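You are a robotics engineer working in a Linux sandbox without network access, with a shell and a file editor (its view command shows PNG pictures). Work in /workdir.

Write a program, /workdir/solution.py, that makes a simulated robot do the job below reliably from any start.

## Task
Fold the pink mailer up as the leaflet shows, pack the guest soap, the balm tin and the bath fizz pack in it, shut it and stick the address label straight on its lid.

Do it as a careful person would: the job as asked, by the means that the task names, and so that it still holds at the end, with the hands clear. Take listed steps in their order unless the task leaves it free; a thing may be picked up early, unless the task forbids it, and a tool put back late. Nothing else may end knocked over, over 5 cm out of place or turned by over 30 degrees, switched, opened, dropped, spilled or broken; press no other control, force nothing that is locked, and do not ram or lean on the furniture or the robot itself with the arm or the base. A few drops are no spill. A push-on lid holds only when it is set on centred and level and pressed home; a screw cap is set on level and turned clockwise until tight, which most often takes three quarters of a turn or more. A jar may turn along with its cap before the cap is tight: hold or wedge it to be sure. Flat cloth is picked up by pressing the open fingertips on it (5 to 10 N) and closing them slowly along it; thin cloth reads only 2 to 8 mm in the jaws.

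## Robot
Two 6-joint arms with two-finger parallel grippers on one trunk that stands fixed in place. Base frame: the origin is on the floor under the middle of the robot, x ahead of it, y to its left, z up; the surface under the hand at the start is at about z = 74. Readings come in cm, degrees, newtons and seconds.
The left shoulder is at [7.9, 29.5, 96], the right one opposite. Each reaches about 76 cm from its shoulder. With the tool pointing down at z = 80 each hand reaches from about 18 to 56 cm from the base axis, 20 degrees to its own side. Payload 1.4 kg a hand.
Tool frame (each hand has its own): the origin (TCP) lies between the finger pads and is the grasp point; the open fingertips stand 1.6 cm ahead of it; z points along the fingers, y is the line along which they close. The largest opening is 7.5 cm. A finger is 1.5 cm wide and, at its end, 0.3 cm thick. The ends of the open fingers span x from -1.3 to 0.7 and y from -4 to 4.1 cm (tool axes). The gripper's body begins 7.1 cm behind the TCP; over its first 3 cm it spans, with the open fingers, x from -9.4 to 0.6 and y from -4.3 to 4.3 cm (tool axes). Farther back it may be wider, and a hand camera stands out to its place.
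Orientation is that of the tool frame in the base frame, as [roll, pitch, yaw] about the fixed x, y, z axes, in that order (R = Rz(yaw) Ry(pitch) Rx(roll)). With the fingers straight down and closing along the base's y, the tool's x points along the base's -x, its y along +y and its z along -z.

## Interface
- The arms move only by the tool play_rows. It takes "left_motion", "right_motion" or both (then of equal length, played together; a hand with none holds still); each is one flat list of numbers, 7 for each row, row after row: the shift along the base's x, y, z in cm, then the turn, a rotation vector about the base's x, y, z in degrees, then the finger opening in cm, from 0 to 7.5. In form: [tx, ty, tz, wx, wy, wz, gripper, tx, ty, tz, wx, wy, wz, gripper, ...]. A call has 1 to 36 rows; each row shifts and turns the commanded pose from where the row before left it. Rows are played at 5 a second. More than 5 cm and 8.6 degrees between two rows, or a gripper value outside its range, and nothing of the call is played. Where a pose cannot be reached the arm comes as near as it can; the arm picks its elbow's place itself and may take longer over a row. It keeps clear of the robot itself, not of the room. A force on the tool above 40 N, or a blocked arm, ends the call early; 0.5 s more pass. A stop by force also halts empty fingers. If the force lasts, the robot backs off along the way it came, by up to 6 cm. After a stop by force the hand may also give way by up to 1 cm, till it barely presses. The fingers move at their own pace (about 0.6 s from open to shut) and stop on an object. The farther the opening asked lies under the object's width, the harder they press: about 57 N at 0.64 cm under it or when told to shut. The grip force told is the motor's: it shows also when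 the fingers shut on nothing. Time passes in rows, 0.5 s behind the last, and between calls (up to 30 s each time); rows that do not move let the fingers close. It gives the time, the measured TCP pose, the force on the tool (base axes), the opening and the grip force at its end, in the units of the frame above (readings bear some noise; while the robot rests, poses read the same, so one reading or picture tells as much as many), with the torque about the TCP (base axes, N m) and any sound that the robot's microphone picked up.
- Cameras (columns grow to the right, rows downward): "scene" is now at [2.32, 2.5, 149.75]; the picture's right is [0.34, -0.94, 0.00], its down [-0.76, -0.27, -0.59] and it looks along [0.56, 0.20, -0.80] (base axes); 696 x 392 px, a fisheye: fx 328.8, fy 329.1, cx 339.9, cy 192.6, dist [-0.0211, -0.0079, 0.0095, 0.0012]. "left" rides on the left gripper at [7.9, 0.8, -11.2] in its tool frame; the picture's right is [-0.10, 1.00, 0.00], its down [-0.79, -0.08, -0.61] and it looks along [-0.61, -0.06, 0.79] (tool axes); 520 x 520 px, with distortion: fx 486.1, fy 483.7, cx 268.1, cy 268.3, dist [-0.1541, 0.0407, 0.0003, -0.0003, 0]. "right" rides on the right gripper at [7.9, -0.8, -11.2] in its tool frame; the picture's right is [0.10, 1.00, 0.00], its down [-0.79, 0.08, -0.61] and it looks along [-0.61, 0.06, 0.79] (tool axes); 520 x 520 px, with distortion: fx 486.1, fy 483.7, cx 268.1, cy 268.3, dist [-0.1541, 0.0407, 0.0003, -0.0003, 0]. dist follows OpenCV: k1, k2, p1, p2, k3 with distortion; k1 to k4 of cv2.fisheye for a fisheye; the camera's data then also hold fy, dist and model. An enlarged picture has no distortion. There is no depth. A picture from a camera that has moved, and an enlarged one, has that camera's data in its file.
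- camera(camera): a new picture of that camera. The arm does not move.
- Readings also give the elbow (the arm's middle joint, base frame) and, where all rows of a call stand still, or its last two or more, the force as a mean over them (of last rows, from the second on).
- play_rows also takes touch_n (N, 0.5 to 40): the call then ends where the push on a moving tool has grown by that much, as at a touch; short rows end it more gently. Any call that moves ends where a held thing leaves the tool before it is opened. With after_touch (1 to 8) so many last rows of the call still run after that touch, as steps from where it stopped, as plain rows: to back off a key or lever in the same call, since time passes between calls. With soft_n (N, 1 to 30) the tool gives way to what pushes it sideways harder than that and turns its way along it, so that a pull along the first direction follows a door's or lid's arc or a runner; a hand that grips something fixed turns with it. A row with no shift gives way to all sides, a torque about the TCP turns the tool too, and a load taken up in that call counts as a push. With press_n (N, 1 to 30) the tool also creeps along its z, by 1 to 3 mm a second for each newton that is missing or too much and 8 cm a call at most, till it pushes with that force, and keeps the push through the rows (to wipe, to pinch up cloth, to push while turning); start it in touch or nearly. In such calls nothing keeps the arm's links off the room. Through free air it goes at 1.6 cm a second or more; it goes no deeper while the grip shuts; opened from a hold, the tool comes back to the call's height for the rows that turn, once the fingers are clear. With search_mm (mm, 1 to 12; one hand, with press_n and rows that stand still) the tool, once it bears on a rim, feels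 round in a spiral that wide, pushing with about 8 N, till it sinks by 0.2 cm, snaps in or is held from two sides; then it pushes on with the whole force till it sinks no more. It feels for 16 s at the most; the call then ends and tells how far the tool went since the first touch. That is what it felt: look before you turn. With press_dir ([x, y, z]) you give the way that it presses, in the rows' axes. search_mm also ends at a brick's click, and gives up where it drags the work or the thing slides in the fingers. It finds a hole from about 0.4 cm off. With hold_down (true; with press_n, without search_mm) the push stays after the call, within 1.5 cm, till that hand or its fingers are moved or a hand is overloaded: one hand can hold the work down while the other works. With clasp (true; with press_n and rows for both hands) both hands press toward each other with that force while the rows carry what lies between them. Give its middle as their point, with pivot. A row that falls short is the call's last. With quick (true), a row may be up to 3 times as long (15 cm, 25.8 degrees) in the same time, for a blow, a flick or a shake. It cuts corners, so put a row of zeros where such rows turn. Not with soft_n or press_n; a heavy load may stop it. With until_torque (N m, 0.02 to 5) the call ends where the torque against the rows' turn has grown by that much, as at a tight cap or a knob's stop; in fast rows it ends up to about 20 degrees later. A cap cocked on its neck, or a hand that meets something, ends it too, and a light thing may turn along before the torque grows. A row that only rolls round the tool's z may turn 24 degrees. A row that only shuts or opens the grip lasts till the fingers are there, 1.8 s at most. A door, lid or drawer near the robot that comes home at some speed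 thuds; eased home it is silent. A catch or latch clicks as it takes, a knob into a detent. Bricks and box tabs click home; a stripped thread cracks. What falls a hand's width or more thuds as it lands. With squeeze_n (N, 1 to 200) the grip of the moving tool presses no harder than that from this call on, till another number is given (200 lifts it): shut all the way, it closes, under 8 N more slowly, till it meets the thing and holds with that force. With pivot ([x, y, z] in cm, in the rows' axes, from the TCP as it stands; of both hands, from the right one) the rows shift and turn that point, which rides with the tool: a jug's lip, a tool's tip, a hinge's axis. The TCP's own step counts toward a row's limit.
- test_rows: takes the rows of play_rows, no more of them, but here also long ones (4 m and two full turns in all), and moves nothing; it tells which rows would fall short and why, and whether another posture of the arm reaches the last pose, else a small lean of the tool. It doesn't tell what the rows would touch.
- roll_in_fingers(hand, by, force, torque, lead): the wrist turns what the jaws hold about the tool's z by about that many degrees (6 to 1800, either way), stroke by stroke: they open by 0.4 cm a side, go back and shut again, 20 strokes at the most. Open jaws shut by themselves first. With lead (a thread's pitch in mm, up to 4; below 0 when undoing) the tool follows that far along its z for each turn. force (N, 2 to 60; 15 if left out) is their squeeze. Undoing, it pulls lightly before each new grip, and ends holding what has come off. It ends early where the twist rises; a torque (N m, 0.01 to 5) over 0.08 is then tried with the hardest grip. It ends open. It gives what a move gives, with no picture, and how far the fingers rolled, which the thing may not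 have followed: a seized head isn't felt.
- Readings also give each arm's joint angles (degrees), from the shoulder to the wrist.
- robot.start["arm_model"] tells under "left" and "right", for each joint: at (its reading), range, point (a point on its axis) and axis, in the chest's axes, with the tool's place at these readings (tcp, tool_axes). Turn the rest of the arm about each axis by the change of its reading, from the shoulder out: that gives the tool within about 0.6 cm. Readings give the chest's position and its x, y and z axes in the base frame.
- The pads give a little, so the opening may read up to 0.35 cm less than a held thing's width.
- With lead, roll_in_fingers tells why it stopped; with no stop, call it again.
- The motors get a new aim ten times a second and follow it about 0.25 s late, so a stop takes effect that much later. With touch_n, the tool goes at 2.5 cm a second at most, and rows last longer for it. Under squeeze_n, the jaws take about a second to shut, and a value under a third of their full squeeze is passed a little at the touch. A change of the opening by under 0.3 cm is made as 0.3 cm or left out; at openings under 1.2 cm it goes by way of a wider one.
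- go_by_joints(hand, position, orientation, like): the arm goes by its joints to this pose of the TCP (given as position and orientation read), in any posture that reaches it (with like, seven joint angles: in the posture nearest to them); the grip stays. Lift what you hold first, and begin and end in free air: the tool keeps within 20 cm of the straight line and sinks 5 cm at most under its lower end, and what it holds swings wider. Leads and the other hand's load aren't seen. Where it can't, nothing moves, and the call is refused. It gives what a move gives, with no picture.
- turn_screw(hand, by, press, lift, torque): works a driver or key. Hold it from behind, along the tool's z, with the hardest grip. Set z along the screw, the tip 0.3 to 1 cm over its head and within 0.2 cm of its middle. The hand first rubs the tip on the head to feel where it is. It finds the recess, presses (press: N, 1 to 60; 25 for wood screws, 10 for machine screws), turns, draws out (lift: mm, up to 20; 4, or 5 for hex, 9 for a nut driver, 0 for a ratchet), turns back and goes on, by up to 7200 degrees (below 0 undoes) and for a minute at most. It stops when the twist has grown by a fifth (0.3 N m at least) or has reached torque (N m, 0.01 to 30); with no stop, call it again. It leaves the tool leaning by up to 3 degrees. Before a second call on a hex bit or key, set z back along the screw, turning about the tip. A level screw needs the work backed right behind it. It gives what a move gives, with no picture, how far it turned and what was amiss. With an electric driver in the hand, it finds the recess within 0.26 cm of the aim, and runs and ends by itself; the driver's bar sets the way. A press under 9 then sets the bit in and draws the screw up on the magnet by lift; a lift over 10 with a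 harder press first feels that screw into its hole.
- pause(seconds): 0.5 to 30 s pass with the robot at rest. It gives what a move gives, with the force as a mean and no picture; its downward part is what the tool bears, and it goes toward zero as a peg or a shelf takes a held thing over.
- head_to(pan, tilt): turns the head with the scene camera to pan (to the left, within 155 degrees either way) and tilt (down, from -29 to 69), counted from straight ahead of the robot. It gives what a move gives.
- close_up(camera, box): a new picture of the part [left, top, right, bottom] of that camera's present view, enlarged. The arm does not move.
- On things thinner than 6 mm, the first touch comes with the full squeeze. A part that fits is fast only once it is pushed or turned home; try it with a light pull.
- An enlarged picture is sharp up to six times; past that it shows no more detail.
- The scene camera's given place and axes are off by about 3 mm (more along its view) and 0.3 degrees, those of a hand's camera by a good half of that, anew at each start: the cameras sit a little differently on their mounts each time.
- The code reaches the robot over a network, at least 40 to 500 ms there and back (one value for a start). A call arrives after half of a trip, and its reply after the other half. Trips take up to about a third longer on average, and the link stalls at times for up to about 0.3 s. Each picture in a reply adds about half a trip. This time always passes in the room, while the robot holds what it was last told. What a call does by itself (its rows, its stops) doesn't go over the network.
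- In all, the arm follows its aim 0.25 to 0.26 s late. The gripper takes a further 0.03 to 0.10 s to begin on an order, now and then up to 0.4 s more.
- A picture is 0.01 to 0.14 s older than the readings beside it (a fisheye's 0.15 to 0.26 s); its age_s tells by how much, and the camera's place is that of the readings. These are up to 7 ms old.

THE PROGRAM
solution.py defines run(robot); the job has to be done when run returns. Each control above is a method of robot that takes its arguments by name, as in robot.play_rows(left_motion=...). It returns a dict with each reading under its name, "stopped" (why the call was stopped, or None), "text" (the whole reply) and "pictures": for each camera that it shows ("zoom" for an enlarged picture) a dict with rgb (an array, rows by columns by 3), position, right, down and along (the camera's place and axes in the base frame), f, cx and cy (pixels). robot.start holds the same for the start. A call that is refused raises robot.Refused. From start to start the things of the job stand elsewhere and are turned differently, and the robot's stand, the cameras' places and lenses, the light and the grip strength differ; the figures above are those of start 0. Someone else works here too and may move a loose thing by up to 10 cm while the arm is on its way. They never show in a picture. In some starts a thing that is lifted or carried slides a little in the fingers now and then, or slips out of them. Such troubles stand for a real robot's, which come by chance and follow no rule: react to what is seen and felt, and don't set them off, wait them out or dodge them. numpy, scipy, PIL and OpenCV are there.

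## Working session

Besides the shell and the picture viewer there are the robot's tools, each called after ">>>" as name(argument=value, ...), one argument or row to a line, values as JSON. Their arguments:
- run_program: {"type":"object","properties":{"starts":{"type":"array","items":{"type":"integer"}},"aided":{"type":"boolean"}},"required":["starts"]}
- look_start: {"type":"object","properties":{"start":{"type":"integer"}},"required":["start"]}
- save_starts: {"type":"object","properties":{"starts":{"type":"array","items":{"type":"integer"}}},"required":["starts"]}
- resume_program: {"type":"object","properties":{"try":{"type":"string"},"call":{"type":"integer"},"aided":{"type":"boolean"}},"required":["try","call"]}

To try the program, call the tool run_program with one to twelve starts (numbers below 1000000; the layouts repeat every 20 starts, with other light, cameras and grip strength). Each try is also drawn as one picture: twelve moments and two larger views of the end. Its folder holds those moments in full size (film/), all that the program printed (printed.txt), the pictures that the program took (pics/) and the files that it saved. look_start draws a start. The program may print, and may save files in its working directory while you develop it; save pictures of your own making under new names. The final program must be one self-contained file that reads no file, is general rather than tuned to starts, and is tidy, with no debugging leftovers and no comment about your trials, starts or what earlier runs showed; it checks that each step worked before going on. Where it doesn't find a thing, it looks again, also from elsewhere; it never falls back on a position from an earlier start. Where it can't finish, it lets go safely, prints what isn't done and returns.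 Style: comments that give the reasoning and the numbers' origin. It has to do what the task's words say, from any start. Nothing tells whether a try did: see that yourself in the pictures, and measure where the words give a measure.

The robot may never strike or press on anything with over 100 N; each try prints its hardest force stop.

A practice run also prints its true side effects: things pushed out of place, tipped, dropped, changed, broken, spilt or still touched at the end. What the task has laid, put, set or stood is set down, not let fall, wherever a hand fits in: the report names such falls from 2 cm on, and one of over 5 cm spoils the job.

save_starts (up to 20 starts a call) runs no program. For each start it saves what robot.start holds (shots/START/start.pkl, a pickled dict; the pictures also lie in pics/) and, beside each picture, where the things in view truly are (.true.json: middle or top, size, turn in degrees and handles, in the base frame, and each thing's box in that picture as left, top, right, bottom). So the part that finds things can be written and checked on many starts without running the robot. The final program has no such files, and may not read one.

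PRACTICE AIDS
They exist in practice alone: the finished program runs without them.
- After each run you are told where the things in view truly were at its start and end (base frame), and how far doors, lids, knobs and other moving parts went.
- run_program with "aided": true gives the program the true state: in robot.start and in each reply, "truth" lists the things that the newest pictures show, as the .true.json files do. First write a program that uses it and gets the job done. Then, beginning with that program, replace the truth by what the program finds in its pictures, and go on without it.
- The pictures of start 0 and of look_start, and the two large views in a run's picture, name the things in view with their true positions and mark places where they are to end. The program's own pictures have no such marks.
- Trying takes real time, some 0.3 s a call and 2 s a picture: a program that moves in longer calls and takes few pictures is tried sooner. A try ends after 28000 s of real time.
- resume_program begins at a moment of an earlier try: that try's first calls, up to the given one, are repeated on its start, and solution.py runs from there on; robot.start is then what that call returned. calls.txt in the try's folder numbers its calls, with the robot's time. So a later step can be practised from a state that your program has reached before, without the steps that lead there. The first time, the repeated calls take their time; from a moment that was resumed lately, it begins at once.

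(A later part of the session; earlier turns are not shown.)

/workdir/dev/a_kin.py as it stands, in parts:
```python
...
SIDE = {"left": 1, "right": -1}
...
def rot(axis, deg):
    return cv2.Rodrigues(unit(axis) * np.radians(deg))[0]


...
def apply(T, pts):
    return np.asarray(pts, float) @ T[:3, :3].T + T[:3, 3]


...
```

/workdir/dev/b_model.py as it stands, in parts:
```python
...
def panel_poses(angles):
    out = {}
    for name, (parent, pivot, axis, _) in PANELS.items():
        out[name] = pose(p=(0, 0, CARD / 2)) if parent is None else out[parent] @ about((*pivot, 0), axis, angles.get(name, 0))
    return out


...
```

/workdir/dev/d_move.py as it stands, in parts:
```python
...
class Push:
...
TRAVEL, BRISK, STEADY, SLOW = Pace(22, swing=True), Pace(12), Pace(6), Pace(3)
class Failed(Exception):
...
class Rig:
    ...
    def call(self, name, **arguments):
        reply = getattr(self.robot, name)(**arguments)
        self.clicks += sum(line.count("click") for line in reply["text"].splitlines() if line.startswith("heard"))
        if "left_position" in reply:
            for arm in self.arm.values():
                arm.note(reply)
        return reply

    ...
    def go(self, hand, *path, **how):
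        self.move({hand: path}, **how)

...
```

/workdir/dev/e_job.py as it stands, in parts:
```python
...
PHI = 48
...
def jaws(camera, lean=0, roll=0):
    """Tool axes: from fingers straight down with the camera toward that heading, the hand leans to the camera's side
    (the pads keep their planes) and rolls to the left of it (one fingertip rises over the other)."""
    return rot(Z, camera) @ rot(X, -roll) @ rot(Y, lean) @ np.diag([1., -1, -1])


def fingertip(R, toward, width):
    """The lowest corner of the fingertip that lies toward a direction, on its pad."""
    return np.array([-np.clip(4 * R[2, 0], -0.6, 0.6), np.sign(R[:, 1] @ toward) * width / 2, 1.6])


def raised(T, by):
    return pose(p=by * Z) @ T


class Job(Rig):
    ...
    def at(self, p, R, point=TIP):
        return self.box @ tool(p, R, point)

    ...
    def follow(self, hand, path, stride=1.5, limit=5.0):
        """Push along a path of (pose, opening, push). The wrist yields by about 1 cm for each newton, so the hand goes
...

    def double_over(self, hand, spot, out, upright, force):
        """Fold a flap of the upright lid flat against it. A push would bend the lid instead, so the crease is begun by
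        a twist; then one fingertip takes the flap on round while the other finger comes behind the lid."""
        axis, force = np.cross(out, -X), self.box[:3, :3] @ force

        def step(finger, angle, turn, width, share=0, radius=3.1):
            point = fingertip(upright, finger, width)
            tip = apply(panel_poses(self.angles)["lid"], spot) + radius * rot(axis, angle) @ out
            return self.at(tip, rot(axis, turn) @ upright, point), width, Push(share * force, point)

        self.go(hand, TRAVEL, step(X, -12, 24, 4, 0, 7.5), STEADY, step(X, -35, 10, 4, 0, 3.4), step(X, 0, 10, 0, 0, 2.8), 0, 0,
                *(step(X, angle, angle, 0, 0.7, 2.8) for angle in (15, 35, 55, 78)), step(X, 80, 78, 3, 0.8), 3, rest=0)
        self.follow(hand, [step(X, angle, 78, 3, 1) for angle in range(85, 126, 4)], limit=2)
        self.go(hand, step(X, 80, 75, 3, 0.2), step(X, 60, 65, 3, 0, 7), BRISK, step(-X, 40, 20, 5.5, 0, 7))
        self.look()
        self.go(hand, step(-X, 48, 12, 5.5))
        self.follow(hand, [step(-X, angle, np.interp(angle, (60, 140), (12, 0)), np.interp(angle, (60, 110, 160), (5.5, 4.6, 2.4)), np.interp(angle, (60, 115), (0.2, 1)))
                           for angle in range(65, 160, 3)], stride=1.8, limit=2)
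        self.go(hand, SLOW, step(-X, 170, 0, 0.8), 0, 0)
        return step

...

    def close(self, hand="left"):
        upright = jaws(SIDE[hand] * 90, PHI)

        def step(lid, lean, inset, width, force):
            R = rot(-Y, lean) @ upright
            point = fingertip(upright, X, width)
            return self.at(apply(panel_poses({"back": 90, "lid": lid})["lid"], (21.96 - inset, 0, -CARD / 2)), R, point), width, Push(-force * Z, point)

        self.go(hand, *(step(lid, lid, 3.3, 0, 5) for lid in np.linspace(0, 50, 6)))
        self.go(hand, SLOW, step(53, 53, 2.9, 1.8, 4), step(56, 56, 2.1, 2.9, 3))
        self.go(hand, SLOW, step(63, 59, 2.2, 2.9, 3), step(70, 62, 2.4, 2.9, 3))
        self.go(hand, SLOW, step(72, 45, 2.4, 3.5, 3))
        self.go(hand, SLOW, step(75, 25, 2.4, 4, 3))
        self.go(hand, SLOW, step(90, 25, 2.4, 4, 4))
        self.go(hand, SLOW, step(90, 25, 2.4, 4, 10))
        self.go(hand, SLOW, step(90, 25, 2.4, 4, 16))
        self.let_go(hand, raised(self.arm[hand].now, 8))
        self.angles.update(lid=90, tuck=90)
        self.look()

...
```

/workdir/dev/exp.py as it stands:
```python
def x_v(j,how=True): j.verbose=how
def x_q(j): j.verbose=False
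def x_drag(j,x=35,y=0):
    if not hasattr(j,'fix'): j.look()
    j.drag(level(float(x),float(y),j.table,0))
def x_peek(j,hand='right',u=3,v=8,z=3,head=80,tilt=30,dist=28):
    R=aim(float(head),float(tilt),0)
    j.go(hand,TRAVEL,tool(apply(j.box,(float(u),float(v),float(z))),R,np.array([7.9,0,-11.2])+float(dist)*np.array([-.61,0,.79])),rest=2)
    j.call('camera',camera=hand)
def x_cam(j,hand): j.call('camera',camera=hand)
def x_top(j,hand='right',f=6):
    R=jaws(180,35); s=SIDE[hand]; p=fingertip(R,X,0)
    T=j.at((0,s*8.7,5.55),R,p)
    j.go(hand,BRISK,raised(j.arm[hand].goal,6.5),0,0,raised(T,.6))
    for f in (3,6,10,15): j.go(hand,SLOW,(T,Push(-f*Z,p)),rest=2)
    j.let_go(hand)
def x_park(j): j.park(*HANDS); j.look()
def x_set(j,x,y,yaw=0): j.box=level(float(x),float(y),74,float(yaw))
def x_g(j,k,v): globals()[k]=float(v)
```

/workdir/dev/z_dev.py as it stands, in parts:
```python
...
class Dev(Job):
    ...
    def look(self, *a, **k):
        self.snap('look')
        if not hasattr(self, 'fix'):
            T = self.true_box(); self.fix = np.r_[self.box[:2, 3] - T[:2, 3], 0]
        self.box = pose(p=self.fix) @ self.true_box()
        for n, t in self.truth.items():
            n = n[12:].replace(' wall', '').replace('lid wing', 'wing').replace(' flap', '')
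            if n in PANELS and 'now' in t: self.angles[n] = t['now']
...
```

>>> resume_program(
  try="079_start11",
  call=248,
  aided=true,
)

```text
start 11: the program ran to its end; ended at 613 s after 62 calls; force stops 0; side effects: none; picture: runs/080_start11/film.png
truly, at the start (base frame, cm): pink mailer middle [33.3, 1.5, 74.1], turned -95.0 degrees; guest soap middle [45.3, 34.4, 75.9], turned -127.0 degrees; pink mailer inside top [33.7, 1.5, 74.3], turned -95.0 degrees; balm tin middle [51.6, 29.7, 75.8], turned -127.0 degrees; bath fizz pack middle [57.8, 25.0, 76.0], turned -127.0 degrees; address label middle [50.7, -42.9, 81.5], turned -78.0 degrees; pink mailer right outer wall middle [32.3, -9.9, 74.1], turned to -0.0 degrees (shut 90.0, open 0.0); pink mailer right wall top middle [32.1, -12.9, 74.1], turned to 0.0 degrees (shut 90.0, open 0.0); pink mailer right inner wall middle [31.8, -15.8, 74.1], turned to 0.0 degrees (shut 90.0, open 0.0); pink mailer right front ear middle [24.2, -8.7, 74.1], turned to -0.0 degrees (shut 90.0, open 0.0); pink mailer right back ear middle [40.5, -10.1, 74.1], turned to 0.0 degrees (shut 90.0, open 0.0); pink mailer front wall middle [25.1, 2.3, 74.1], turned to -0.0 degrees (shut 90.0, open 0.0); pink mailer back wall middle [41.6, 0.8, 74.1], turned to -0.0 degrees (shut 90.0, open 0.0); pink mailer right lid wing middle [49.0, -9.5, 74.1], turned to 0.0 degrees (shut 90.0, open 0.0); pink mailer lid middle [49.7, 0.1, 74.1], turned to -0.0 degrees (shut 90.0, open 0.0); pink mailer left outer wall middle [34.3, 13.0, 74.1], turned to -0.0 degrees (shut 90.0, open 0.0)
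truly, at the end (base frame, cm): pink mailer middle [40.2, -3.4, 74.1], turned -84.0 degrees; guest soap middle [43.0, -8.2, 75.4], turned -173.0 degrees; balm tin middle [38.1, -3.5, 75.3], turned -115.0 degrees; bath fizz pack middle [41.1, 1.5, 75.5], turned -173.0 degrees; address label middle [50.7, -42.9, 81.5], turned -78.0 degrees; pink mailer lid middle [41.7, -3.3, 83.2], turned to 45.0 degrees (shut 90.0, open 0.0); pink mailer tuck flap middle [35.7, -3.9, 86.1], turned to 66.9 degrees (shut 90.0, open 0.0); pink mailer right lid wing middle [41.1, -10.7, 82.0], turned to 100.9 degrees (shut 90.0, open 0.0); pink mailer left lid wing middle [39.4, 4.3, 81.9], turned to 88.5 degrees (shut 90.0, open 0.0); pink mailer back wall middle [45.7, -2.8, 76.8], turned to 91.4 degrees (shut 90.0, open 0.0); pink mailer left wall top middle [39.2, 5.0, 79.5], turned to 81.3 degrees (shut 90.0, open 0.0); pink mailer right wall top middle [41.1, -11.9, 79.5], turned to 82.8 degrees (shut 90.0, open 0.0); pink mailer front wall middle [34.5, -4.1, 76.8], turned to 89.5 degrees (shut 90.0, open 0.0); pink mailer left inner wall middle [39.3, 4.6, 77.0], turned to 97.9 degrees (shut 90.0, open 0.0); pink mailer right inner wall middle [41.1, -11.5, 76.9], turned to 96.4 degrees (shut 90.0, open 0.0); pink mailer left outer wall middle [39.2, 5.3, 76.8], turned to 89.5 degrees (shut 90.0, open 0.0)
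truly, parts that move: pink mailer right outer wall turns from 90 (shut) to 0 (open) degrees: -0 at the start, -0 to 90.3 on the way, 89.5 at the end; pink mailer right wall top turns from 90 (shut) to 0 (open) degrees: 0 at the start, 0 to 83.2 on the way, 82.8 at the end; pink mailer right inner wall turns from 90 (shut) to 0 (open) degrees: 0 at the start, 0 to 97.4 on the way, 96.4 at the end; pink mailer right front ear turns from 90 (shut) to 0 (open) degrees: -0 at the start, -0 to 89.8 on the way, 89.5 at the end; pink mailer right back ear turns from 90 (shut) to 0 (open) degrees: 0 at the start, 0 to 0 on the way, 0 at the end; pink mailer front wall turns from 90 (shut) to 0 (open) degrees: -0 at the start, -0 to 89.5 on the way, 89.5 at the end; pink mailer back wall turns from 90 (shut) to 0 (open) degrees: -0 at the start, -0 to 91.5 on the way, 91.4 at the end; pink mailer right lid wing turns from 90 (shut) to 0 (open) degrees: 0 at the start, 0 to 172 on the way, 100.9 at the end
```

```bash
cd /workdir && ./L 18 6 260 48 '[BF]|[LR]([BF]e|[iotw])'
```

```text
runs/080_start11
== x_v_zoom done: call 248 t 554.6
   route left 2.3 0.3
250 l[ 8.2 0.7 25.6] e[5.2 0.7 8.6] r[ 0 54 0] f[-3.8 2.9 4.6] w4.0/0 box[ 0.4 -0.4 0.1] 0/0
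252 l[ 3.1 0. 17. ] e[0.1 0. 0. ] r[0 0 0] f[ 0.2 0.7 -5. ] w3.0/3 box[ 0.8 -0.2 0.1] -1/0 Lid=3 tuck flap=76
254 l[ 3. 0.1 16.8] e[0.1 0.1 0.1] r[-1 0 0] f[ 1.5 -0.2 -6.5] w3.0/3 box[ 0.8 -0.2 0.1] -1/0 Lid=4 tuck flap=78
256 l[ 3.4 0.2 15.4] e[0.2 0.2 0.2] r[ 0 -1 0] f[ 0.4 0.4 -6.4] w3.0/3 box[ 0.8 -0.2 0.1] -1/0 tuck flap=112
258 l[ 3.8 0.2 15.2] e[0.3 0.2 0.6] r[-1 -1 0] f[ 0.9 -0. -6.9] w3.0/3 box[ 0.8 -0.2 0.2] -1/1 tuck flap=117
260 l[ 3.8 0.1 15.3] e[0.3 0.1 0.6] r[-1 -1 0] f[ 1.2 -0.1 -7.4] w3.0/4 box[ 0.8 -0.2 0.2] -1/0 tuck flap=117
262 l[ 3.8 0.1 15.2] e[0.3 0.1 0.6] r[-1 -1 0] f[ 0.9 0.3 -7.8] w3.0/4
264 l[ 3.8 0.1 15.2] e[0.3 0.1 0.5] r[-1 -1 0] f[ 0.9 0.4 -8.2] w3.0/4
266 l[ 3.7 0.1 15.1] e[0.2 0.1 0.5] r[-1 -1 0] f[ 1.5 0.1 -8.7] w3.0/4 box[ 0.8 -0.2 0.2] -1/0 tuck flap=117
268 l[ 1.7 -0. 21.9] e[ 0.1 -0. 0.1] r[ 0 -1 0] f[-1.1 1.3 0.8] w5.5/0 box[ 0.8 -0.2 0.1] -1/0 tuck flap=67
269 snap look 330 box[ 0.8 -0.2 0.1] -1/0 tuck flap=67
271 l[ 3. 0. 18.5] e[-0.1 0. 0. ] r[0 0 0] f[-0.5 0.6 0.6] w5.5/0 box[ 0.4 -0.4 0.1] 0/0 tuck flap=67
273 l[ 2.5 0.2 17.2] e[-0.1 0.2 -0.5] r[0 0 0] f[ 0.4 -0.2 -1.2] w5.4/0 box[ 0.4 -0.4 0.1] 0/0 Lid=5 tuck flap=75
275 l[ 3.9 0.1 16.2] e[1.5 0.1 0.8] r[-1 -4 1] f[-0.4 0.1 -5.5] w4.5/0 box[ 0.4 -0.4 0.1] 0/0 Lid=10 tuck flap=68
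277 l[ 5.4 -0. 16.3] e[ 2.3 -0. 2. ] r[-2 -6 1] f[-0.1 -1. -8.3] w3.5/0 box[ 0.4 -0.4 0.1] 0/0 tuck flap=68
279 l[ 6.9 -0. 16.2] e[ 2.7 -0. 2.6] r[-2 -7 1] f[ 1. -2. -10.7] w2.5/0 box[ 0.4 -0.4 0.2] 0/0 Lid=-5 tuck flap=68
281 l[ 7.1 -0. 16.2] e[ 2.9 -0. 2.7] r[-2 -7 1] f[ 1.3 -2.3 -11.9] w2.5/0
283 l[ 7.1 -0.1 16.2] e[ 2.9 -0.1 2.6] r[-2 -7 1] f[ 1.1 -1.9 -11.5] w2.5/0 box[ 0.4 -0.4 0.2] 0/0 Lid=-6 tuck flap=68
285 l[ 7.1 -0. 16.2] e[ 2.9 -0. 2.6] r[-2 -7 1] f[ 1.1 -2. -11.5] w2.5/0
287 l[ 7.1 -0. 16.1] e[ 2.9 -0. 2.6] r[-2 -7 1] f[ 1.1 -2. -11.4] w2.5/0
289 l[ 7.1 -0. 16.1] e[ 2.9 -0. 2.6] r[-2 -7 1] f[ 1.1 -2.1 -11.5] w2.5/0
291 l[ 6. 0.5 13.2] e[ 1.2 0.5 -0.2] r[ 1 -2 1] f[-1.8 -0.1 1.1] w0.0/39 box[ 0.4 -0.4 0.1] 0/0 Lid=5 tuck flap=67
== fold_tuck done: call 291 t 591.5
293 l[-1.3 1.3 7.8] e[-1.1 1.3 -2.6] r[3 4 0] f[ 0.9 -1.4 -3.3] w0.0/39 box[-1.6 0.2 0.1] 2/0 Lid=67 tuck flap=67
295 l[-1.5 0.6 10. ] e[ 0.2 0.6 -0.5] r[1 1 1] f[-2.4 0.9 -1.3] w2.9/0 box[-3. 0. 0.1] 4/0 Lid=74 tuck flap=67
297 l[-1.3 0.2 11.2] e[1.1 0.2 2.7] r[-2 -4 1] f[ 0.2 -1.9 -5.7] w2.8/0 box[-3. 0. 0.1] 4/0 Lid=74 tuck flap=67
299 l[-1.3 -0.1 9.6] e[ 1.2 -0.1 1.4] r[-1 -3 1] f[-2. 0.4 -3.7] w3.4/0 box[-3.9 -0.1 0.1] 7/0 Lid=74 tuck flap=67
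301 l[-1.4 -0.2 8.9] e[ 1.2 -0.2 1.1] r[-1 -3 1] f[-1.5 0.3 -3.8] w3.9/0 box[-5.3 -0.2 0.1] 7/0 Lid=74 tuck flap=67
303 l[-1.1 -0.8 8.8] e[ 1.9 -0.8 3.2] r[-4 -5 1] f[ 4.9 -6.3 -12.1] w3.9/0 box[-5.3 -0.2 0.1] 7/0 Lid=74 tuck flap=67
305 l[-1.3 -0.7 8.4] e[ 1.6 -0.7 2.8] r[-4 -4 1] f[ 4.5 -5.4 -16.7] w3.9/0 box[-5.3 -0.2 0.1] 7/0 Lid=74 tuck flap=67
307 l[-1.8 -0.5 7.5] e[ 1.1 -0.5 1.9] r[-3 -3 1] f[ 4. -4.7 -21.6] w3.8/0 box[-5.3 -0.2 0.1] 7/0 Lid=75 tuck flap=67
309 l[-3.3 -0.7 15. ] e[0.5 0.3 0.1] r[ 0 -1 1] f[-0.4 -0.9 -1. ] w3.9/0 box[-5.6 -0.2 0.1] 6/0 Lid=45 tuck flap=67
310 snap look 372 box[-5.6 -0.2 0.1] 6/0 Lid=45 tuck flap=67
== close done: call 310 t 612.2
```

View /workdir/pics/m.png

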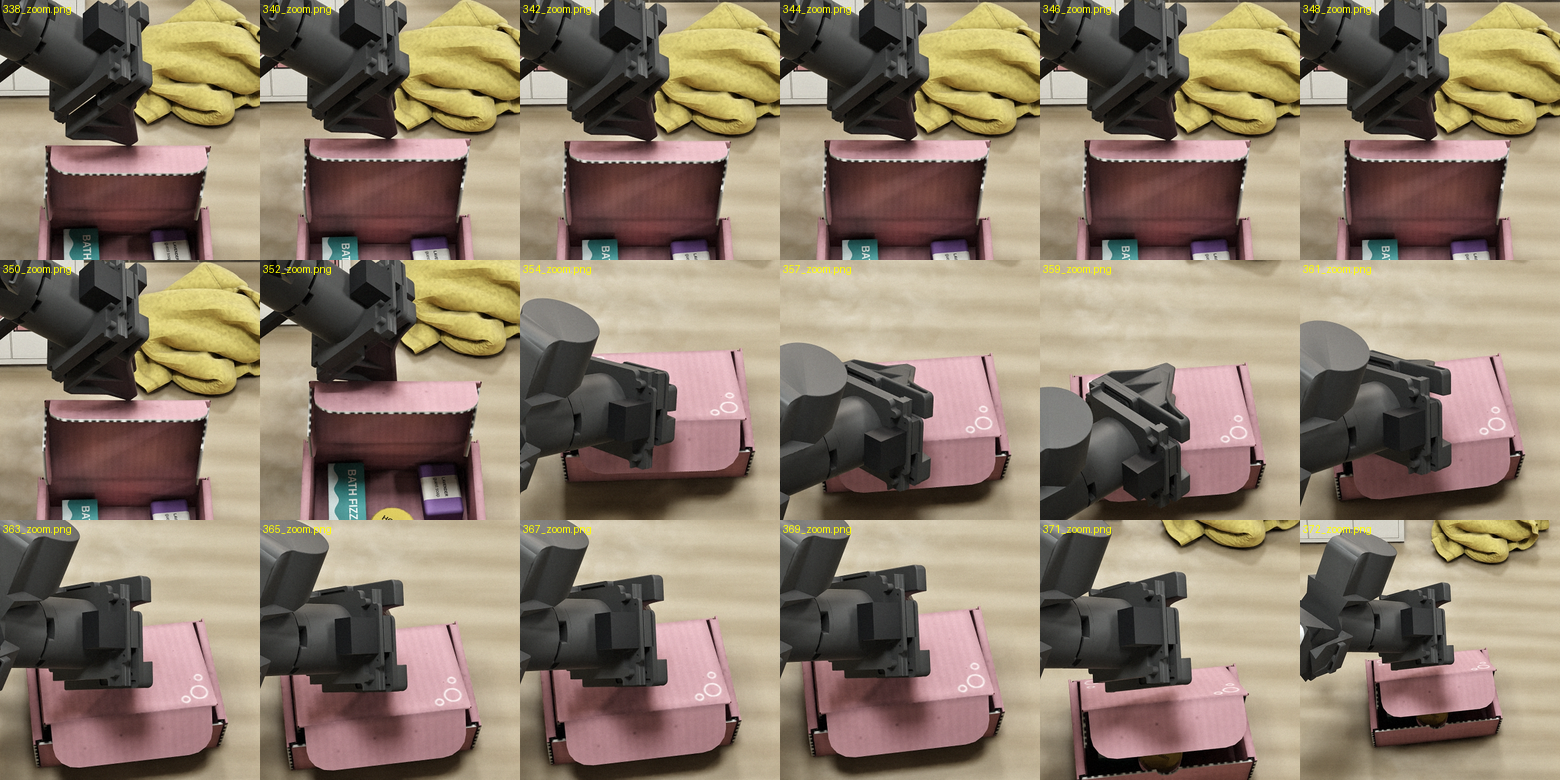

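```bash
cd /workdir && python3 - <<'E'
s=open('dev/e_job.py').read()
a=s.index("    def double_over"); b=s.index("    def close")
s=s[:a]+'''    def double_over(self, hand, spot, out, upright, force, reach, give):
        """Fold a flap of the upright lid flat against it. A push would bend the lid instead, so the crease is begun by
        a twist; then one fingertip takes the flap on round while the other finger comes behind the lid."""
        axis, force = np.cross(out, -X), self.box[:3, :3] @ force

        def step(finger, angle, turn, width, share=0, radius=reach, bend=0):
            point = fingertip(upright, finger, width)
            tip = apply(panel_poses(self.angles)["lid"], spot) - bend * X + radius * rot(axis, angle) @ out
            return self.at(tip, rot(axis, turn) @ upright, point), width, Push(share * force, point)

        def poke(angle):
            turn, width, share, bend = (np.interp(angle, (60, 80, 100, 120, 160), marks) for marks in
                                        ((10, 5, 0, 0, 0), (6, 5.8, 5.4, 4.6, 2.4), (0.1, 0.4, 0.7, 1, 1), (0, give, give, 0, 0)))
            return step(-X, angle, turn, width, share, bend=bend)

        self.go(hand, TRAVEL, step(X, -12, 24, 4, 0, 7.5), STEADY, step(X, -35, 10, 4, 0, 3.4), step(X, 0, 10, 0, 0, 2.8), 0, 0,
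                *(step(X, angle, angle, 0, 0.8, 2.8) for angle in (15, 35, 55, 78)), step(X, 80, 78, 3, 0.8), 3, rest=0)
        self.follow(hand, [step(X, angle, 78, 3, 1.2) for angle in range(85, 126, 4)], limit=2)
        self.go(hand, step(X, 80, 75, 3, 0.2), step(X, 60, 65, 3, 0, 7), BRISK, step(-X, 40, 20, 6, 0, 7))
        self.look()
        self.go(hand, step(-X, 48, 12, 6))
        self.follow(hand, [poke(angle) for angle in range(65, 160, 3)], stride=1.8, limit=2)
        self.go(hand, SLOW, step(-X, 170, 0, 0.8), 0, 0)
        return step

    def fold_wing(self, hand):
        s = SIDE[hand]
        step = self.double_over(hand, (17.2, s * 7.7, 0), s * Y, jaws(s * 90, 58), -4 * s * Y, 3.2, 0.3)
        self.go(hand, step(-X, 125, 0, 5), step(-X, 70, 0, 5), BRISK, raised(step(-X, 30, 0, 5, 0, 8)[0], 2))
        self.angles[hand + " wing"] = 90
        self.look()

    def fold_tuck(self, hand="left"):
        self.double_over(hand, (21.96, 0, 0), Z, jaws(SIDE[hand] * 90, PHI), (0.9, 0, -5.5), 3.7, 1.5)
        self.angles["tuck"] = 175
        if not 0.3 < self.arm[hand].width < 1.2:
            raise Failed("the tuck flap slipped from the fingers")

'''+s[b:]
open('dev/e_job.py','w').write(s)
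E
./B "x_v fold_tuck x_v:zoom close" 079_start11/ck_x_park.pkl
```

```text
   route left 2.3 0.3
(40.2, -1, 3) x_v t=555 
   fold_tuck FAILED the tuck flap slipped from the fingers
resume at call 248
```

>>> resume_program(
  try="079_start11",
  call=248,
  aided=true,
)

```text
start 11: the program ran to its end; ended at 586 s after 18 calls; force stops 0; side effects: gift box lid is still touched; gift box flap is still touched; picture: runs/081_start11/film.png
truly, at the start (base frame, cm): pink mailer middle [33.3, 1.5, 74.1], turned -95.0 degrees; guest soap middle [45.3, 34.4, 75.9], turned -127.0 degrees; pink mailer inside top [33.7, 1.5, 74.3], turned -95.0 degrees; balm tin middle [51.6, 29.7, 75.8], turned -127.0 degrees; bath fizz pack middle [57.8, 25.0, 76.0], turned -127.0 degrees; address label middle [50.7, -42.9, 81.5], turned -78.0 degrees; pink mailer right outer wall middle [32.3, -9.9, 74.1], turned to -0.0 degrees (shut 90.0, open 0.0); pink mailer right wall top middle [32.1, -12.9, 74.1], turned to 0.0 degrees (shut 90.0, open 0.0); pink mailer right inner wall middle [31.8, -15.8, 74.1], turned to 0.0 degrees (shut 90.0, open 0.0); pink mailer right front ear middle [24.2, -8.7, 74.1], turned to -0.0 degrees (shut 90.0, open 0.0); pink mailer right back ear middle [40.5, -10.1, 74.1], turned to 0.0 degrees (shut 90.0, open 0.0); pink mailer front wall middle [25.1, 2.3, 74.1], turned to -0.0 degrees (shut 90.0, open 0.0); pink mailer back wall middle [41.6, 0.8, 74.1], turned to -0.0 degrees (shut 90.0, open 0.0); pink mailer right lid wing middle [49.0, -9.5, 74.1], turned to 0.0 degrees (shut 90.0, open 0.0); pink mailer lid middle [49.7, 0.1, 74.1], turned to -0.0 degrees (shut 90.0, open 0.0); pink mailer left outer wall middle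 [34.3, 13.0, 74.1], turned to -0.0 degrees (shut 90.0, open 0.0)
truly, at the end (base frame, cm): pink mailer middle [45.4, -3.7, 74.8], turned -91.0 degrees; guest soap middle [47.4, -9.0, 75.8], turned -175.0 degrees; pink mailer inside top [45.8, -3.7, 74.9], turned -91.0 degrees; balm tin middle [42.8, -3.8, 76.3], turned -122.0 degrees; bath fizz pack middle [46.4, 0.8, 76.1], turned -178.0 degrees; address label middle [50.7, -42.9, 81.5], turned -78.0 degrees; pink mailer tuck flap middle [52.0, -3.8, 90.9], turned to 83.2 degrees (shut 90.0, open 0.0); pink mailer lid middle [52.9, -3.9, 84.8], turned to -5.7 degrees (shut 90.0, open 0.0); pink mailer left lid wing middle [51.2, 3.9, 85.3], turned to 88.5 degrees (shut 90.0, open 0.0); pink mailer right lid wing middle [51.0, -11.2, 85.3], turned to 100.9 degrees (shut 90.0, open 0.0); pink mailer back wall middle [51.3, -3.8, 76.8], turned to 89.5 degrees (shut 90.0, open 0.0); pink mailer left wall top middle [46.2, 4.8, 80.1], turned to 81.3 degrees (shut 90.0, open 0.0); pink mailer left inner wall middle [45.9, 4.4, 77.6], turned to 97.8 degrees (shut 90.0, open 0.0); pink mailer right wall top middle [45.8, -12.2, 80.1], turned to 82.8 degrees (shut 90.0, open 0.0); pink mailer left outer wall middle [45.9, 5.1, 77.5], turned to 89.5 degrees (shut 90.0, open 0.0); pink mailer right inner wall middle [45.6, -11.9, 77.6], turned to 96.4 degrees (shut 90.0, open 0.0)
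truly, parts that move: pink mailer right outer wall turns from 90 (shut) to 0 (open) degrees: -0 at the start, -0 to 89.5 on the way, 89.5 at the end; pink mailer right wall top turns from 90 (shut) to 0 (open) degrees: 0 at the start, 0 to 82.8 on the way, 82.8 at the end; pink mailer right inner wall turns from 90 (shut) to 0 (open) degrees: 0 at the start, 0 to 96.4 on the way, 96.4 at the end; pink mailer right front ear turns from 90 (shut) to 0 (open) degrees: -0 at the start, -0 to 89.5 on the way, 89.5 at the end; pink mailer right back ear turns from 90 (shut) to 0 (open) degrees: 0 at the start, 0 to 0 on the way, 0 at the end; pink mailer front wall turns from 90 (shut) to 0 (open) degrees: -0 at the start, -0 to 89.4 on the way, 89.4 at the end; pink mailer back wall turns from 90 (shut) to 0 (open) degrees: -0 at the start, -0 to 90.2 on the way, 89.5 at the end; pink mailer right lid wing turns from 90 (shut) to 0 (open) degrees: 0 at the start, 0 to 101 on the way, 100.9 at the end
```

```bash
cd /workdir && ./L 10 5 300 48 '[BF]|[LR]([BF]e|[iotw])'
```

```text
runs/081_start11
== x_v done: call 248 t 554.6
   route left 2.3 0.3
249 l[ 8.2 0.7 25.5] e[5.8 0.7 8.4] r[ 0 55 0] f[-3.4 2.6 4.5] w4.0/0 box[ 0.4 -0.4 0.1] 0/0
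250 l[ 2.4 -0.1 17. ] e[ 0. -0.1 -0.1] r[ 0 0 -1] f[-1.3 1.6 -4.3] w3.0/3 box[ 1.1 -0.2 0.1] -2/0 Lid=7 tuck flap=73
251 l[ 2.2 -0. 16.5] e[-0.2 -0. -0.3] r[ 0 0 -1] f[ 1.8 -0.4 -6.9] w3.0/4 box[ 1.1 -0.2 0.1] -2/0 Lid=8 tuck flap=79
252 l[ 2.7 0.1 14.9] e[ 0.1 0.1 -0.1] r[0 0 0] f[ 0.3 0.3 -6.6] w3.0/3 box[ 1.1 -0.2 0.1] -2/0 Lid=6 tuck flap=117
253 l[ 3.2 0. 15. ] e[0.2 0. 0.6] r[-1 -1 0] f[ 1.1 -0.4 -7.1] w3.0/3 box[ 1.1 -0.2 0.2] -2/0 Lid=3 tuck flap=117
254 l[ 3.2 -0. 15. ] e[ 0.2 -0. 0.7] r[-1 -1 0] f[ 1.5 -0.6 -8. ] w3.0/4
255 l[ 3.2 -0.1 14.9] e[ 0.2 -0.1 0.6] r[-1 -1 0] f[ 0.9 -0.1 -8.5] w3.0/5
256 l[ 3.2 -0.1 14.9] e[ 0.1 -0.1 0.6] r[-1 -1 0] f[ 1.4 -0.3 -9.1] w3.1/6 box[ 1.1 -0.2 0.2] -2/0 Lid=4 tuck flap=117
257 l[ 3.1 -0. 14.8] e[ 0.1 -0. 0.5] r[-1 -1 0] f[ 2. -0.6 -9.7] w3.1/5
258 l[ 1.5 0.1 21.9] e[-0.1 0.1 0.1] r[0 0 0] f[-0.4 0.5 0.2] w6.0/0 box[ 1.1 -0.2 0.1] -2/0 tuck flap=68
259 snap look 320 box[ 1.1 -0.2 0.1] -2/0 tuck flap=68
260 l[ 2.5 0.1 18.9] e[-0.1 0.1 0. ] r[ 0 -1 0] f[-0.9 0.9 0.8] w6.0/0 box[ 0.5 -0.4 0.1] 0/0 tuck flap=68
261 l[ 1.7 0.1 17.9] e[ 0. 0.1 -0.1] r[ 0 -1 0] f[-0.5 0.6 -0.4] w6.0/0 box[ 0.5 -0.4 0.1] 0/0 Lid=4 tuck flap=72
262 l[ 0.2 0.3 16.4] e[ 0.1 0.3 -0.4] r[ 1 -1 0] f[-0.4 0.6 -0.8] w5.8/0 box[ 0.5 -0.4 0.1] 0/0 tuck flap=86
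263 l[ 1. 1.1 13.2] e[-0.1 1.1 -2. ] r[3 0 1] f[-0.5 0.6 0.3] w5.0/0 box[ 0.5 -0.4 0.1] 0/0 tuck flap=68
264 l[ 4.4 1.1 12.7] e[ 0.4 1.1 -0.3] r[ 2 -1 1] f[-0.4 -1. -1.2] w4.3/55 box[-0.6 -0.4 0.8] 1/7 Lid=-6 tuck flap=83
265 l[ 5.2 0.6 12.9] e[0.5 0.6 0.1] r[ 1 -1 1] f[-0.5 -1. 0.6] w4.3/54 box[-0.6 -0.5 0.8] 0/7 Lid=-6 tuck flap=83
gs)
                                                            ~~~~~~~~~~~~~~~~^^^^^^^
  File "solution.py", line 998, in fold_tuck
    raise Failed("the tuck flap slipped from the fingers")
<run_path>.Failed: the tuck flap slipped from the fingers

266 snap fail 328 box[-0.6 -0.5 0.8] 0/7 Lid=-6 tuck flap=83
```

View /workdir/pics/m.png

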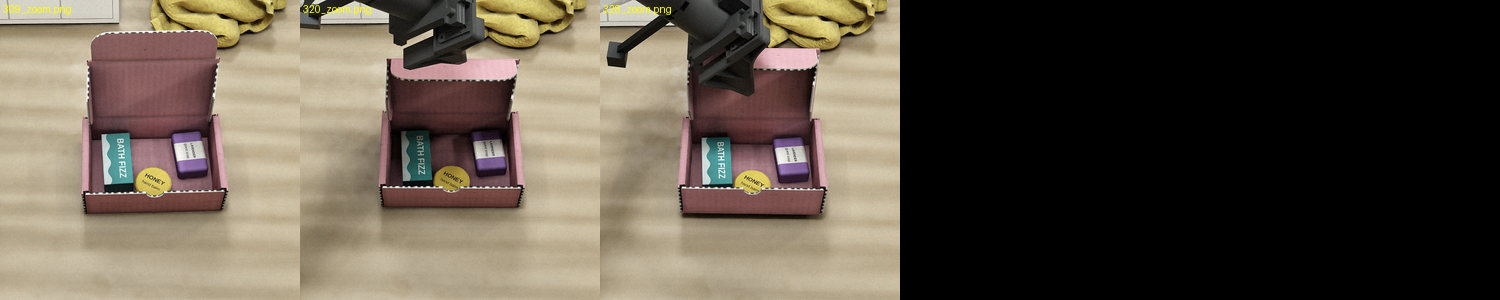

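```bash
cd /workdir && python3 - <<'E'
s=open('dev/e_job.py').read()
s=s.replace("((10, 5, 0, 0, 0), (6, 5.8, 5.4, 4.6, 2.4), (0.1, 0.4, 0.7, 1, 1), (0, give, give, 0, 0))","((6, 0, 0, 0, 0), (5.6, 5.4, 5.1, 4.4, 2.4), (0.1, 0.3, 0.6, 1, 1), (0, 0.4, 0.4, 0, 0))")
s=s.replace("reach, give):","reach):").replace("3.2, 0.3)","3.2)").replace("(0.9, 0, -5.5), 3.7, 1.5)","(1.1, 0, -5.5), 3.6)")
s=s.replace("if not 0.3 < self.arm[hand].width < 1.2:","if not 0.3 < self.arm[hand].width < 1.2 and not hasattr(self, 'dry'):")
s=s.replace("for angle in range(85, 126, 4)], limit=2)","for angle in range(85, 126, 4)], limit=2.5)")
open('dev/e_job.py','w').write(s)
E
./B "x_v fold_tuck x_v:zoom close" 079_start11/ck_x_park.pkl
```

```text
   route left 2.3 0.3
(40.2, -1, 3) x_v t=555 
   fold_tuck t=582 card=-1.8[6, 4]@259
   x_v:zoom t=582 
   close t=602 cmd trunk=3.2[12]@262 card=-1.1[2, 3]@260
resume at call 248
```

>>> resume_program(
  try="079_start11",
  call=248,
  aided=true,
)

```text
start 11: the program ran to its end; ended at 588 s after 18 calls; force stops 0; side effects: gift box lid is still touched; gift box flap is still touched; picture: runs/082_start11/film.png
truly, at the start (base frame, cm): pink mailer middle [33.3, 1.5, 74.1], turned -95.0 degrees; guest soap middle [45.3, 34.4, 75.9], turned -127.0 degrees; pink mailer inside top [33.7, 1.5, 74.3], turned -95.0 degrees; balm tin middle [51.6, 29.7, 75.8], turned -127.0 degrees; bath fizz pack middle [57.8, 25.0, 76.0], turned -127.0 degrees; address label middle [50.7, -42.9, 81.5], turned -78.0 degrees; pink mailer right outer wall middle [32.3, -9.9, 74.1], turned to -0.0 degrees (shut 90.0, open 0.0); pink mailer right wall top middle [32.1, -12.9, 74.1], turned to 0.0 degrees (shut 90.0, open 0.0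); pink mailer right inner wall middle [31.8, -15.8, 74.1], turned to 0.0 degrees (shut 90.0, open 0.0); pink mailer right front ear middle [24.2, -8.7, 74.1], turned to -0.0 degrees (shut 90.0, open 0.0); pink mailer right back ear middle [40.5, -10.1, 74.1], turned to 0.0 degrees (shut 90.0, open 0.0); pink mailer front wall middle [25.1, 2.3, 74.1], turned to -0.0 degrees (shut 90.0, open 0.0); pink mailer back wall middle [41.6, 0.8, 74.1], turned to -0.0 degrees (shut 90.0, open 0.0); pink mailer right lid wing middle [49.0, -9.5, 74.1], turned to 0.0 degrees (shut 90.0, open 0.0); pink mailer lid middle [49.7, 0.1, 74.1], turned to -0.0 degrees (shut 90.0, open 0.0); pink mailer left outer wall middle [34.3, 13.0, 74.1], turned to -0.0 degrees (shut 90.0, open 0.0)
truly, at the end (base frame, cm): pink mailer middle [47.0, -3.8, 74.2], turned -91.0 degrees; guest soap middle [48.9, -9.0, 75.4], turned -175.0 degrees; pink mailer inside top [47.4, -3.8, 74.3], turned -91.0 degrees; balm tin middle [44.3, -3.8, 75.4], turned -122.0 degrees; bath fizz pack middle [47.9, 0.7, 75.5], turned -178.0 degrees; address label middle [50.7, -42.9, 81.5], turned -78.0 degrees; pink mailer tuck flap middle [50.9, -3.8, 89.4], turned to 117.4 degrees (shut 90.0, open 0.0); pink mailer lid middle [52.8, -3.8, 85.0], turned to -1.1 degrees (shut 90.0, open 0.0); pink mailer left lid wing middle [51.0, 3.9, 85.1], turned to 88.5 degrees (shut 90.0, open 0.0); pink mailer right lid wing middle [50.9, -11.2, 85.1], turned to 100.9 degrees (shut 90.0, open 0.0); pink mailer back wall middle [52.7, -3.9, 76.8], turned to 89.5 degrees (shut 90.0, open 0.0); pink mailer left wall top middle [47.1, 4.7, 79.5], turned to 81.3 degrees (shut 90.0, open 0.0); pink mailer right wall top middle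 [46.9, -12.3, 79.5], turned to 82.8 degrees (shut 90.0, open 0.0); pink mailer left inner wall middle [47.1, 4.3, 77.0], turned to 97.9 degrees (shut 90.0, open 0.0); pink mailer left outer wall middle [47.1, 5.1, 76.8], turned to 89.5 degrees (shut 90.0, open 0.0); pink mailer right inner wall middle [46.9, -11.9, 76.9], turned to 96.4 degrees (shut 90.0, open 0.0)
truly, parts that move: pink mailer right outer wall turns from 90 (shut) to 0 (open) degrees: -0 at the start, -0 to 89.5 on the way, 89.5 at the end; pink mailer right wall top turns from 90 (shut) to 0 (open) degrees: 0 at the start, 0 to 82.8 on the way, 82.8 at the end; pink mailer right inner wall turns from 90 (shut) to 0 (open) degrees: 0 at the start, 0 to 96.4 on the way, 96.4 at the end; pink mailer right front ear turns from 90 (shut) to 0 (open) degrees: -0 at the start, -0 to 89.5 on the way, 89.5 at the end; pink mailer right back ear turns from 90 (shut) to 0 (open) degrees: 0 at the start, 0 to 0 on the way, 0 at the end; pink mailer front wall turns from 90 (shut) to 0 (open) degrees: -0 at the start, -0 to 89.4 on the way, 89.4 at the end; pink mailer back wall turns from 90 (shut) to 0 (open) degrees: -0 at the start, -0 to 90.4 on the way, 89.5 at the end; pink mailer right lid wing turns from 90 (shut) to 0 (open) degrees: 0 at the start, 0 to 101 on the way, 100.9 at the end
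```

```bash
cd /workdir && ./L 10 5 300 48 '[BF]|[LR]([BF]e|[iotw])'
```

```text
runs/082_start11
== x_v done: call 248 t 554.6
   route left 2.3 0.3
249 l[ 8.1 0.6 25.5] e[5.6 0.6 8.5] r[ 0 55 0] f[-3.3 2.6 4.5] w4.0/0 box[ 0.4 -0.4 0.1] 0/0
250 l[ 2.5 -0.1 17. ] e[-0. -0.1 -0.1] r[0 0 0] f[ 0.3 0.5 -4.3] w3.0/3 box[ 0.9 -0.2 0.1] -2/0 Lid=6 tuck flap=74
251 l[ 2.3 -0. 16.4] e[-0.1 -0. -0.4] r[0 0 0] f[ 2.1 -0.5 -6.8] w3.0/3 box[ 0.9 -0.2 0.1] -2/0 Lid=6 tuck flap=85
252 l[ 3. 0.1 15. ] e[0.2 0.1 0.2] r[-1 0 0] f[ 0.1 0.5 -6.6] w3.0/3 box[ 0.9 -0.2 0.2] -2/0 Lid=3 tuck flap=117
253 l[ 3.3 0.1 15. ] e[0.2 0.1 0.6] r[-1 -1 0] f[ 1.1 -0.3 -7.3] w3.0/3 box[ 0.9 -0.2 0.2] -2/0 tuck flap=117
254 l[ 3.3 0. 15. ] e[0.2 0. 0.7] r[-1 -1 0] f[ 1.3 -0.3 -7.8] w3.0/4
255 l[ 3.3 -0. 15. ] e[ 0.2 -0. 0.6] r[-1 -1 0] f[ 0.8 0.2 -8.4] w3.0/4
256 l[ 3.2 -0. 14.9] e[ 0.1 -0. 0.6] r[-1 -1 0] f[ 1.8 -0.4 -9.1] w3.1/5 box[ 0.9 -0.2 0.2] -2/0 Lid=3 tuck flap=117
257 l[ 3.2 -0. 14.9] e[ 0.1 -0. 0.5] r[-1 -1 0] f[ 1.9 -0.3 -9.5] w3.1/5
258 l[ 1.5 0. 21.9] e[-0.1 0. 0.1] r[0 0 0] f[-0.3 0.4 -0. ] w6.0/0 box[ 0.9 -0.2 0.1] -2/0 tuck flap=68
259 snap look 320 box[ 0.9 -0.2 0.1] -2/0 tuck flap=68
260 l[ 2.7 -0. 18.8] e[-0. -0. -0.] r[0 0 0] f[-0.4 0.6 0.6] w6.0/0 box[ 0.5 -0.4 0.1] 0/0 tuck flap=68
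261 l[ 2. 0.2 17.9] e[-0. 0.2 -0.1] r[0 0 0] f[-0.4 0.5 -0.2] w5.5/0 box[ 0.5 -0.4 0.1] 0/0 Lid=3 tuck flap=69
262 l[ 1.6 0.1 16.4] e[0.2 0.1 0.1] r[ 0 -1 0] f[ 0. 0. -2.5] w5.2/0 box[ 0.5 -0.4 0.1] 0/0 Lid=6 tuck flap=87
263 l[ 1.8 0.3 13.3] e[-0.4 0.3 -1.4] r[1 1 0] f[ 0.8 0.7 -3.2] w4.4/2 box[ 0.4 -0.4 0.1] 0/0 tuck flap=117
264 l[ 3.5 0.2 12.9] e[-0.5 0.2 -0.2] r[1 1 0] f[ 1.2 0.2 -2.8] w4.3/52 box[ 1.2 -0.5 0.2] 1/1 tuck flap=118
265 l[ 4.4 0.1 13.1] e[-0.3 0.1 0.2] r[1 0 0] f[ 0.5 -0.3 0.3] w4.3/52 box[ 1.2 -0.5 0.2] 0/0 tuck flap=117
gs)
                                                            ~~~~~~~~~~~~~~~~^^^^^^^
  File "solution.py", line 998, in fold_tuck
    raise Failed("the tuck flap slipped from the fingers")
<run_path>.Failed: the tuck flap slipped from the fingers

266 snap fail 328 box[ 1.2 -0.5 0.2] 0/0 tuck flap=117
```

View /workdir/pics/m.png

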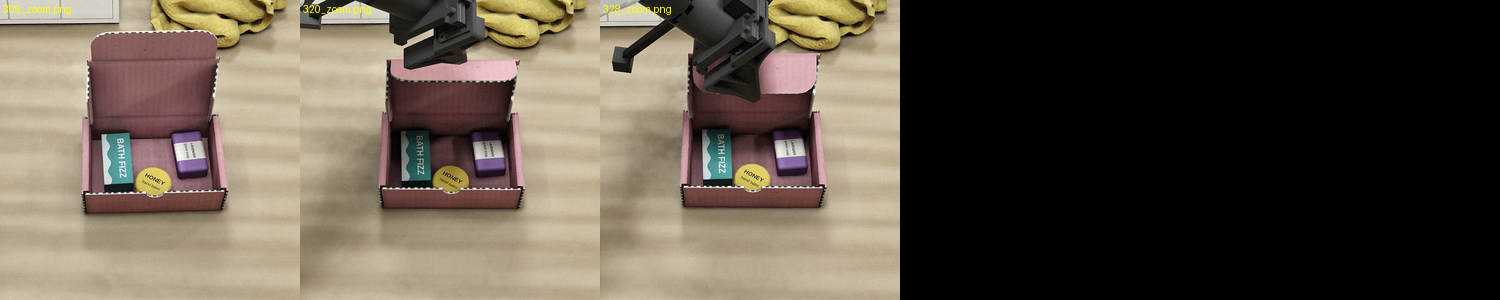

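```bash
cd /workdir && cat >> dev/exp.py <<'E'
def x_rest(j):
    hand='left'; R=jaws(90,60); H=apply(panel_poses(j.angles)['lid'],(17.2,7.7,0))
    def step(a,w,f=0,r=3.2):
        p=fingertip(R,-X,w); return j.at(H+r*rot(Z,a)@Y,R,p),w,Push(-f*Y,p)
    for w,hold in ((.9,0),(.9,6),(0,0),(0,6)):
        j.go(hand,step(65,5.2),step(90,5.2,1),step(120,4.4,2.5),step(145,3.2,3),step(160,2.4,3),SLOW,step(170,.9),w,w,w,w)
        if hold: j.call('pause',seconds=hold)
        j.go(hand,step(125,5),step(65,5.2),rest=3)
    j.go(hand,step(60,5,0,6.2),step(110,7.5,0,6.2),step(125,7,0,4),step(90,7,0,3.5),step(70,7,0,3.5))
    j.go(hand,step(90,7,0,3.5),step(125,7,0,4))
E
./B "x_v x_rest" 078_start11/ck_fold_wing_left.pkl
```

```text
(40.2, -1, 3) x_v t=504 
   x_rest t=533 card=-2.1[3, 10]@226
resume at call 225
```

>>> resume_program(
  try="078_start11",
  call=225,
  aided=true,
)

```text
start 11: the program ran to its end; ended at 546 s after 12 calls; force stops 0; side effects: gift box left dust is still touched; gift box right side is still touched; gift box right inner is still touched; picture: runs/083_start11/film.png
truly, at the start (base frame, cm): pink mailer middle [33.3, 1.5, 74.1], turned -95.0 degrees; guest soap middle [45.3, 34.4, 75.9], turned -127.0 degrees; pink mailer inside top [33.7, 1.5, 74.3], turned -95.0 degrees; balm tin middle [51.6, 29.7, 75.8], turned -127.0 degrees; bath fizz pack middle [57.8, 25.0, 76.0], turned -127.0 degrees; address label middle [50.7, -42.9, 81.5], turned -78.0 degrees; pink mailer right outer wall middle [32.3, -9.9, 74.1], turned to -0.0 degrees (shut 90.0, open 0.0); pink mailer right wall top middle [32.1, -12.9, 74.1], turned to 0.0 degrees (shut 90.0, open 0.0); pink mailer right inner wall middle [31.8, -15.8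, 74.1], turned to 0.0 degrees (shut 90.0, open 0.0); pink mailer right front ear middle [24.2, -8.7, 74.1], turned to -0.0 degrees (shut 90.0, open 0.0); pink mailer right back ear middle [40.5, -10.1, 74.1], turned to 0.0 degrees (shut 90.0, open 0.0); pink mailer front wall middle [25.1, 2.3, 74.1], turned to -0.0 degrees (shut 90.0, open 0.0); pink mailer back wall middle [41.6, 0.8, 74.1], turned to -0.0 degrees (shut 90.0, open 0.0); pink mailer right lid wing middle [49.0, -9.5, 74.1], turned to 0.0 degrees (shut 90.0, open 0.0); pink mailer lid middle [49.7, 0.1, 74.1], turned to -0.0 degrees (shut 90.0, open 0.0); pink mailer left outer wall middle [34.3, 13.0, 74.1], turned to -0.0 degrees (shut 90.0, open 0.0)
truly, at the end (base frame, cm): pink mailer middle [40.1, -3.2, 74.1], turned -91.0 degrees; guest soap middle [41.9, -8.5, 75.4], turned -174.0 degrees; pink mailer inside top [40.5, -3.2, 74.3], turned -91.0 degrees; balm tin middle [37.5, -3.2, 75.3], turned -122.0 degrees; bath fizz pack middle [40.9, 1.9, 75.5], turned 175.0 degrees; address label middle [50.7, -42.9, 81.5], turned -78.0 degrees; pink mailer right front ear middle [36.8, -11.6, 76.7], turned to 89.6 degrees (shut 90.0, open 0.0); pink mailer right inner wall middle [40.0, -11.3, 76.9], turned to 97.3 degrees (shut 90.0, open 0.0); pink mailer right outer wall middle [40.0, -12.0, 76.8], turned to 90.0 degrees (shut 90.0, open 0.0); pink mailer left lid wing middle [44.4, 3.9, 85.2], turned to 106.6 degrees (shut 90.0, open 0.0); pink mailer right wall top middle [40.0, -11.6, 79.5], turned to 83.2 degrees (shut 90.0, open 0.0); pink mailer lid middle [46.2, -3.2, 84.9], turned to -3.6 degrees (shut 90.0, open 0.0); pink mailer tuck flap middle [46.7, -3.2, 92.7], turned to 1.3 degrees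 (shut 90.0, open 0.0); pink mailer front wall middle [34.4, -3.1, 76.8], turned to 89.5 degrees (shut 90.0, open 0.0); pink mailer left wall top middle [40.2, 5.4, 79.5], turned to 80.6 degrees (shut 90.0, open 0.0); pink mailer right lid wing middle [46.1, -12.8, 85.0], turned to 0.0 degrees (shut 90.0, open 0.0)
truly, parts that move: pink mailer right outer wall turns from 90 (shut) to 0 (open) degrees: -0 at the start, -0 to 90 on the way, 90 at the end; pink mailer right wall top turns from 90 (shut) to 0 (open) degrees: 0 at the start, 0 to 83.2 on the way, 83.2 at the end; pink mailer right inner wall turns from 90 (shut) to 0 (open) degrees: 0 at the start, 0 to 97.3 on the way, 97.3 at the end; pink mailer right front ear turns from 90 (shut) to 0 (open) degrees: -0 at the start, -0 to 89.6 on the way, 89.6 at the end; pink mailer right back ear turns from 90 (shut) to 0 (open) degrees: 0 at the start, 0 to 0 on the way, 0 at the end; pink mailer front wall turns from 90 (shut) to 0 (open) degrees: -0 at the start, -0 to 89.5 on the way, 89.5 at the end; pink mailer back wall turns from 90 (shut) to 0 (open) degrees: -0 at the start, -0 to 89.3 on the way, 89.3 at the end; pink mailer right lid wing turns from 90 (shut) to 0 (open) degrees: 0 at the start, 0 to 0 on the way, 0 at the end
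```

```bash
cd /workdir && ./L 1 1 300 48 '[BF]|[LR]([BF]e|[iot])'
```

```text
runs/083_start11
== x_v done: call 225 t 504.4
226 l[ 5.2 4.3 12.1] e[-0.1 -0.2 0.4] r[-1 0 0] f[ 0.4 -0.2 -1.3] w0.9/1 box[ 0.5 -0.4 0.1] 0/0 Lw=171
227 l[ 2.9 9. 11.3] e[-0. -0. -0.3] r[0 0 0] f[-0.4 0.4 0.1] w5.3/0 box[ 0.5 -0.4 0.1] 0/0 Lw=97
228 l[ 5.2 4.4 12.2] e[-0.1 -0.2 0.6] r[-1 0 -1] f[ 0.7 -0.8 -1.6] w0.9/1 box[ 0.5 -0.4 0.1] 0/0 Lw=172
230 l[ 2.9 9. 11.3] e[-0.1 -0.1 -0.4] r[0 0 0] f[-0.6 0.9 0.3] w5.3/0 box[ 0.5 -0.4 0.1] 0/0 Lw=103
231 l[ 5.1 4.3 12.1] e[-0.2 -0.3 0.4] r[-1 0 -1] f[ 0.5 -0.1 -1.5] w0.8/56 box[ 0.5 -0.4 0.1] 0/0 Lw=172
232 l[ 2.9 9. 11.3] e[-0. -0. -0.4] r[0 0 0] f[-0.3 0.4 0.2] w5.1/0 box[ 0.5 -0.4 0.1] 0/0 Lw=103
233 l[ 5.1 4.3 12.2] e[-0.2 -0.2 0.6] r[-1 0 -1] f[ 0.7 -0.4 -1.3] w0.8/54 box[ 0.5 -0.5 0.1] 0/0 Lw=172
235 l[ 2.9 9. 11.3] e[-0.1 -0.1 -0.4] r[0 0 0] f[-0.3 0.5 0.1] w5.0/0 box[ 0.5 -0.5 0.1] 0/0 Lw=104
236 l[ 2.2 8.7 11.8] e[-0.4 -0.1 0.1] r[-1 0 -1] f[ 0.3 0.5 -0.2] w7.0/1 box[ 0.5 -0.5 0.1] 0/0 Lw=63 Lid=-4
237 l[ 1.8 5.3 11.7] e[-0.8 -0.1 0.1] r[0 1 0] f[ 0.6 0.4 -0.1] w7.0/0 box[ 0.5 -0.5 0.1] 0/0 Lw=107 Lid=-4
== x_rest done: call 237 t 545.9
```

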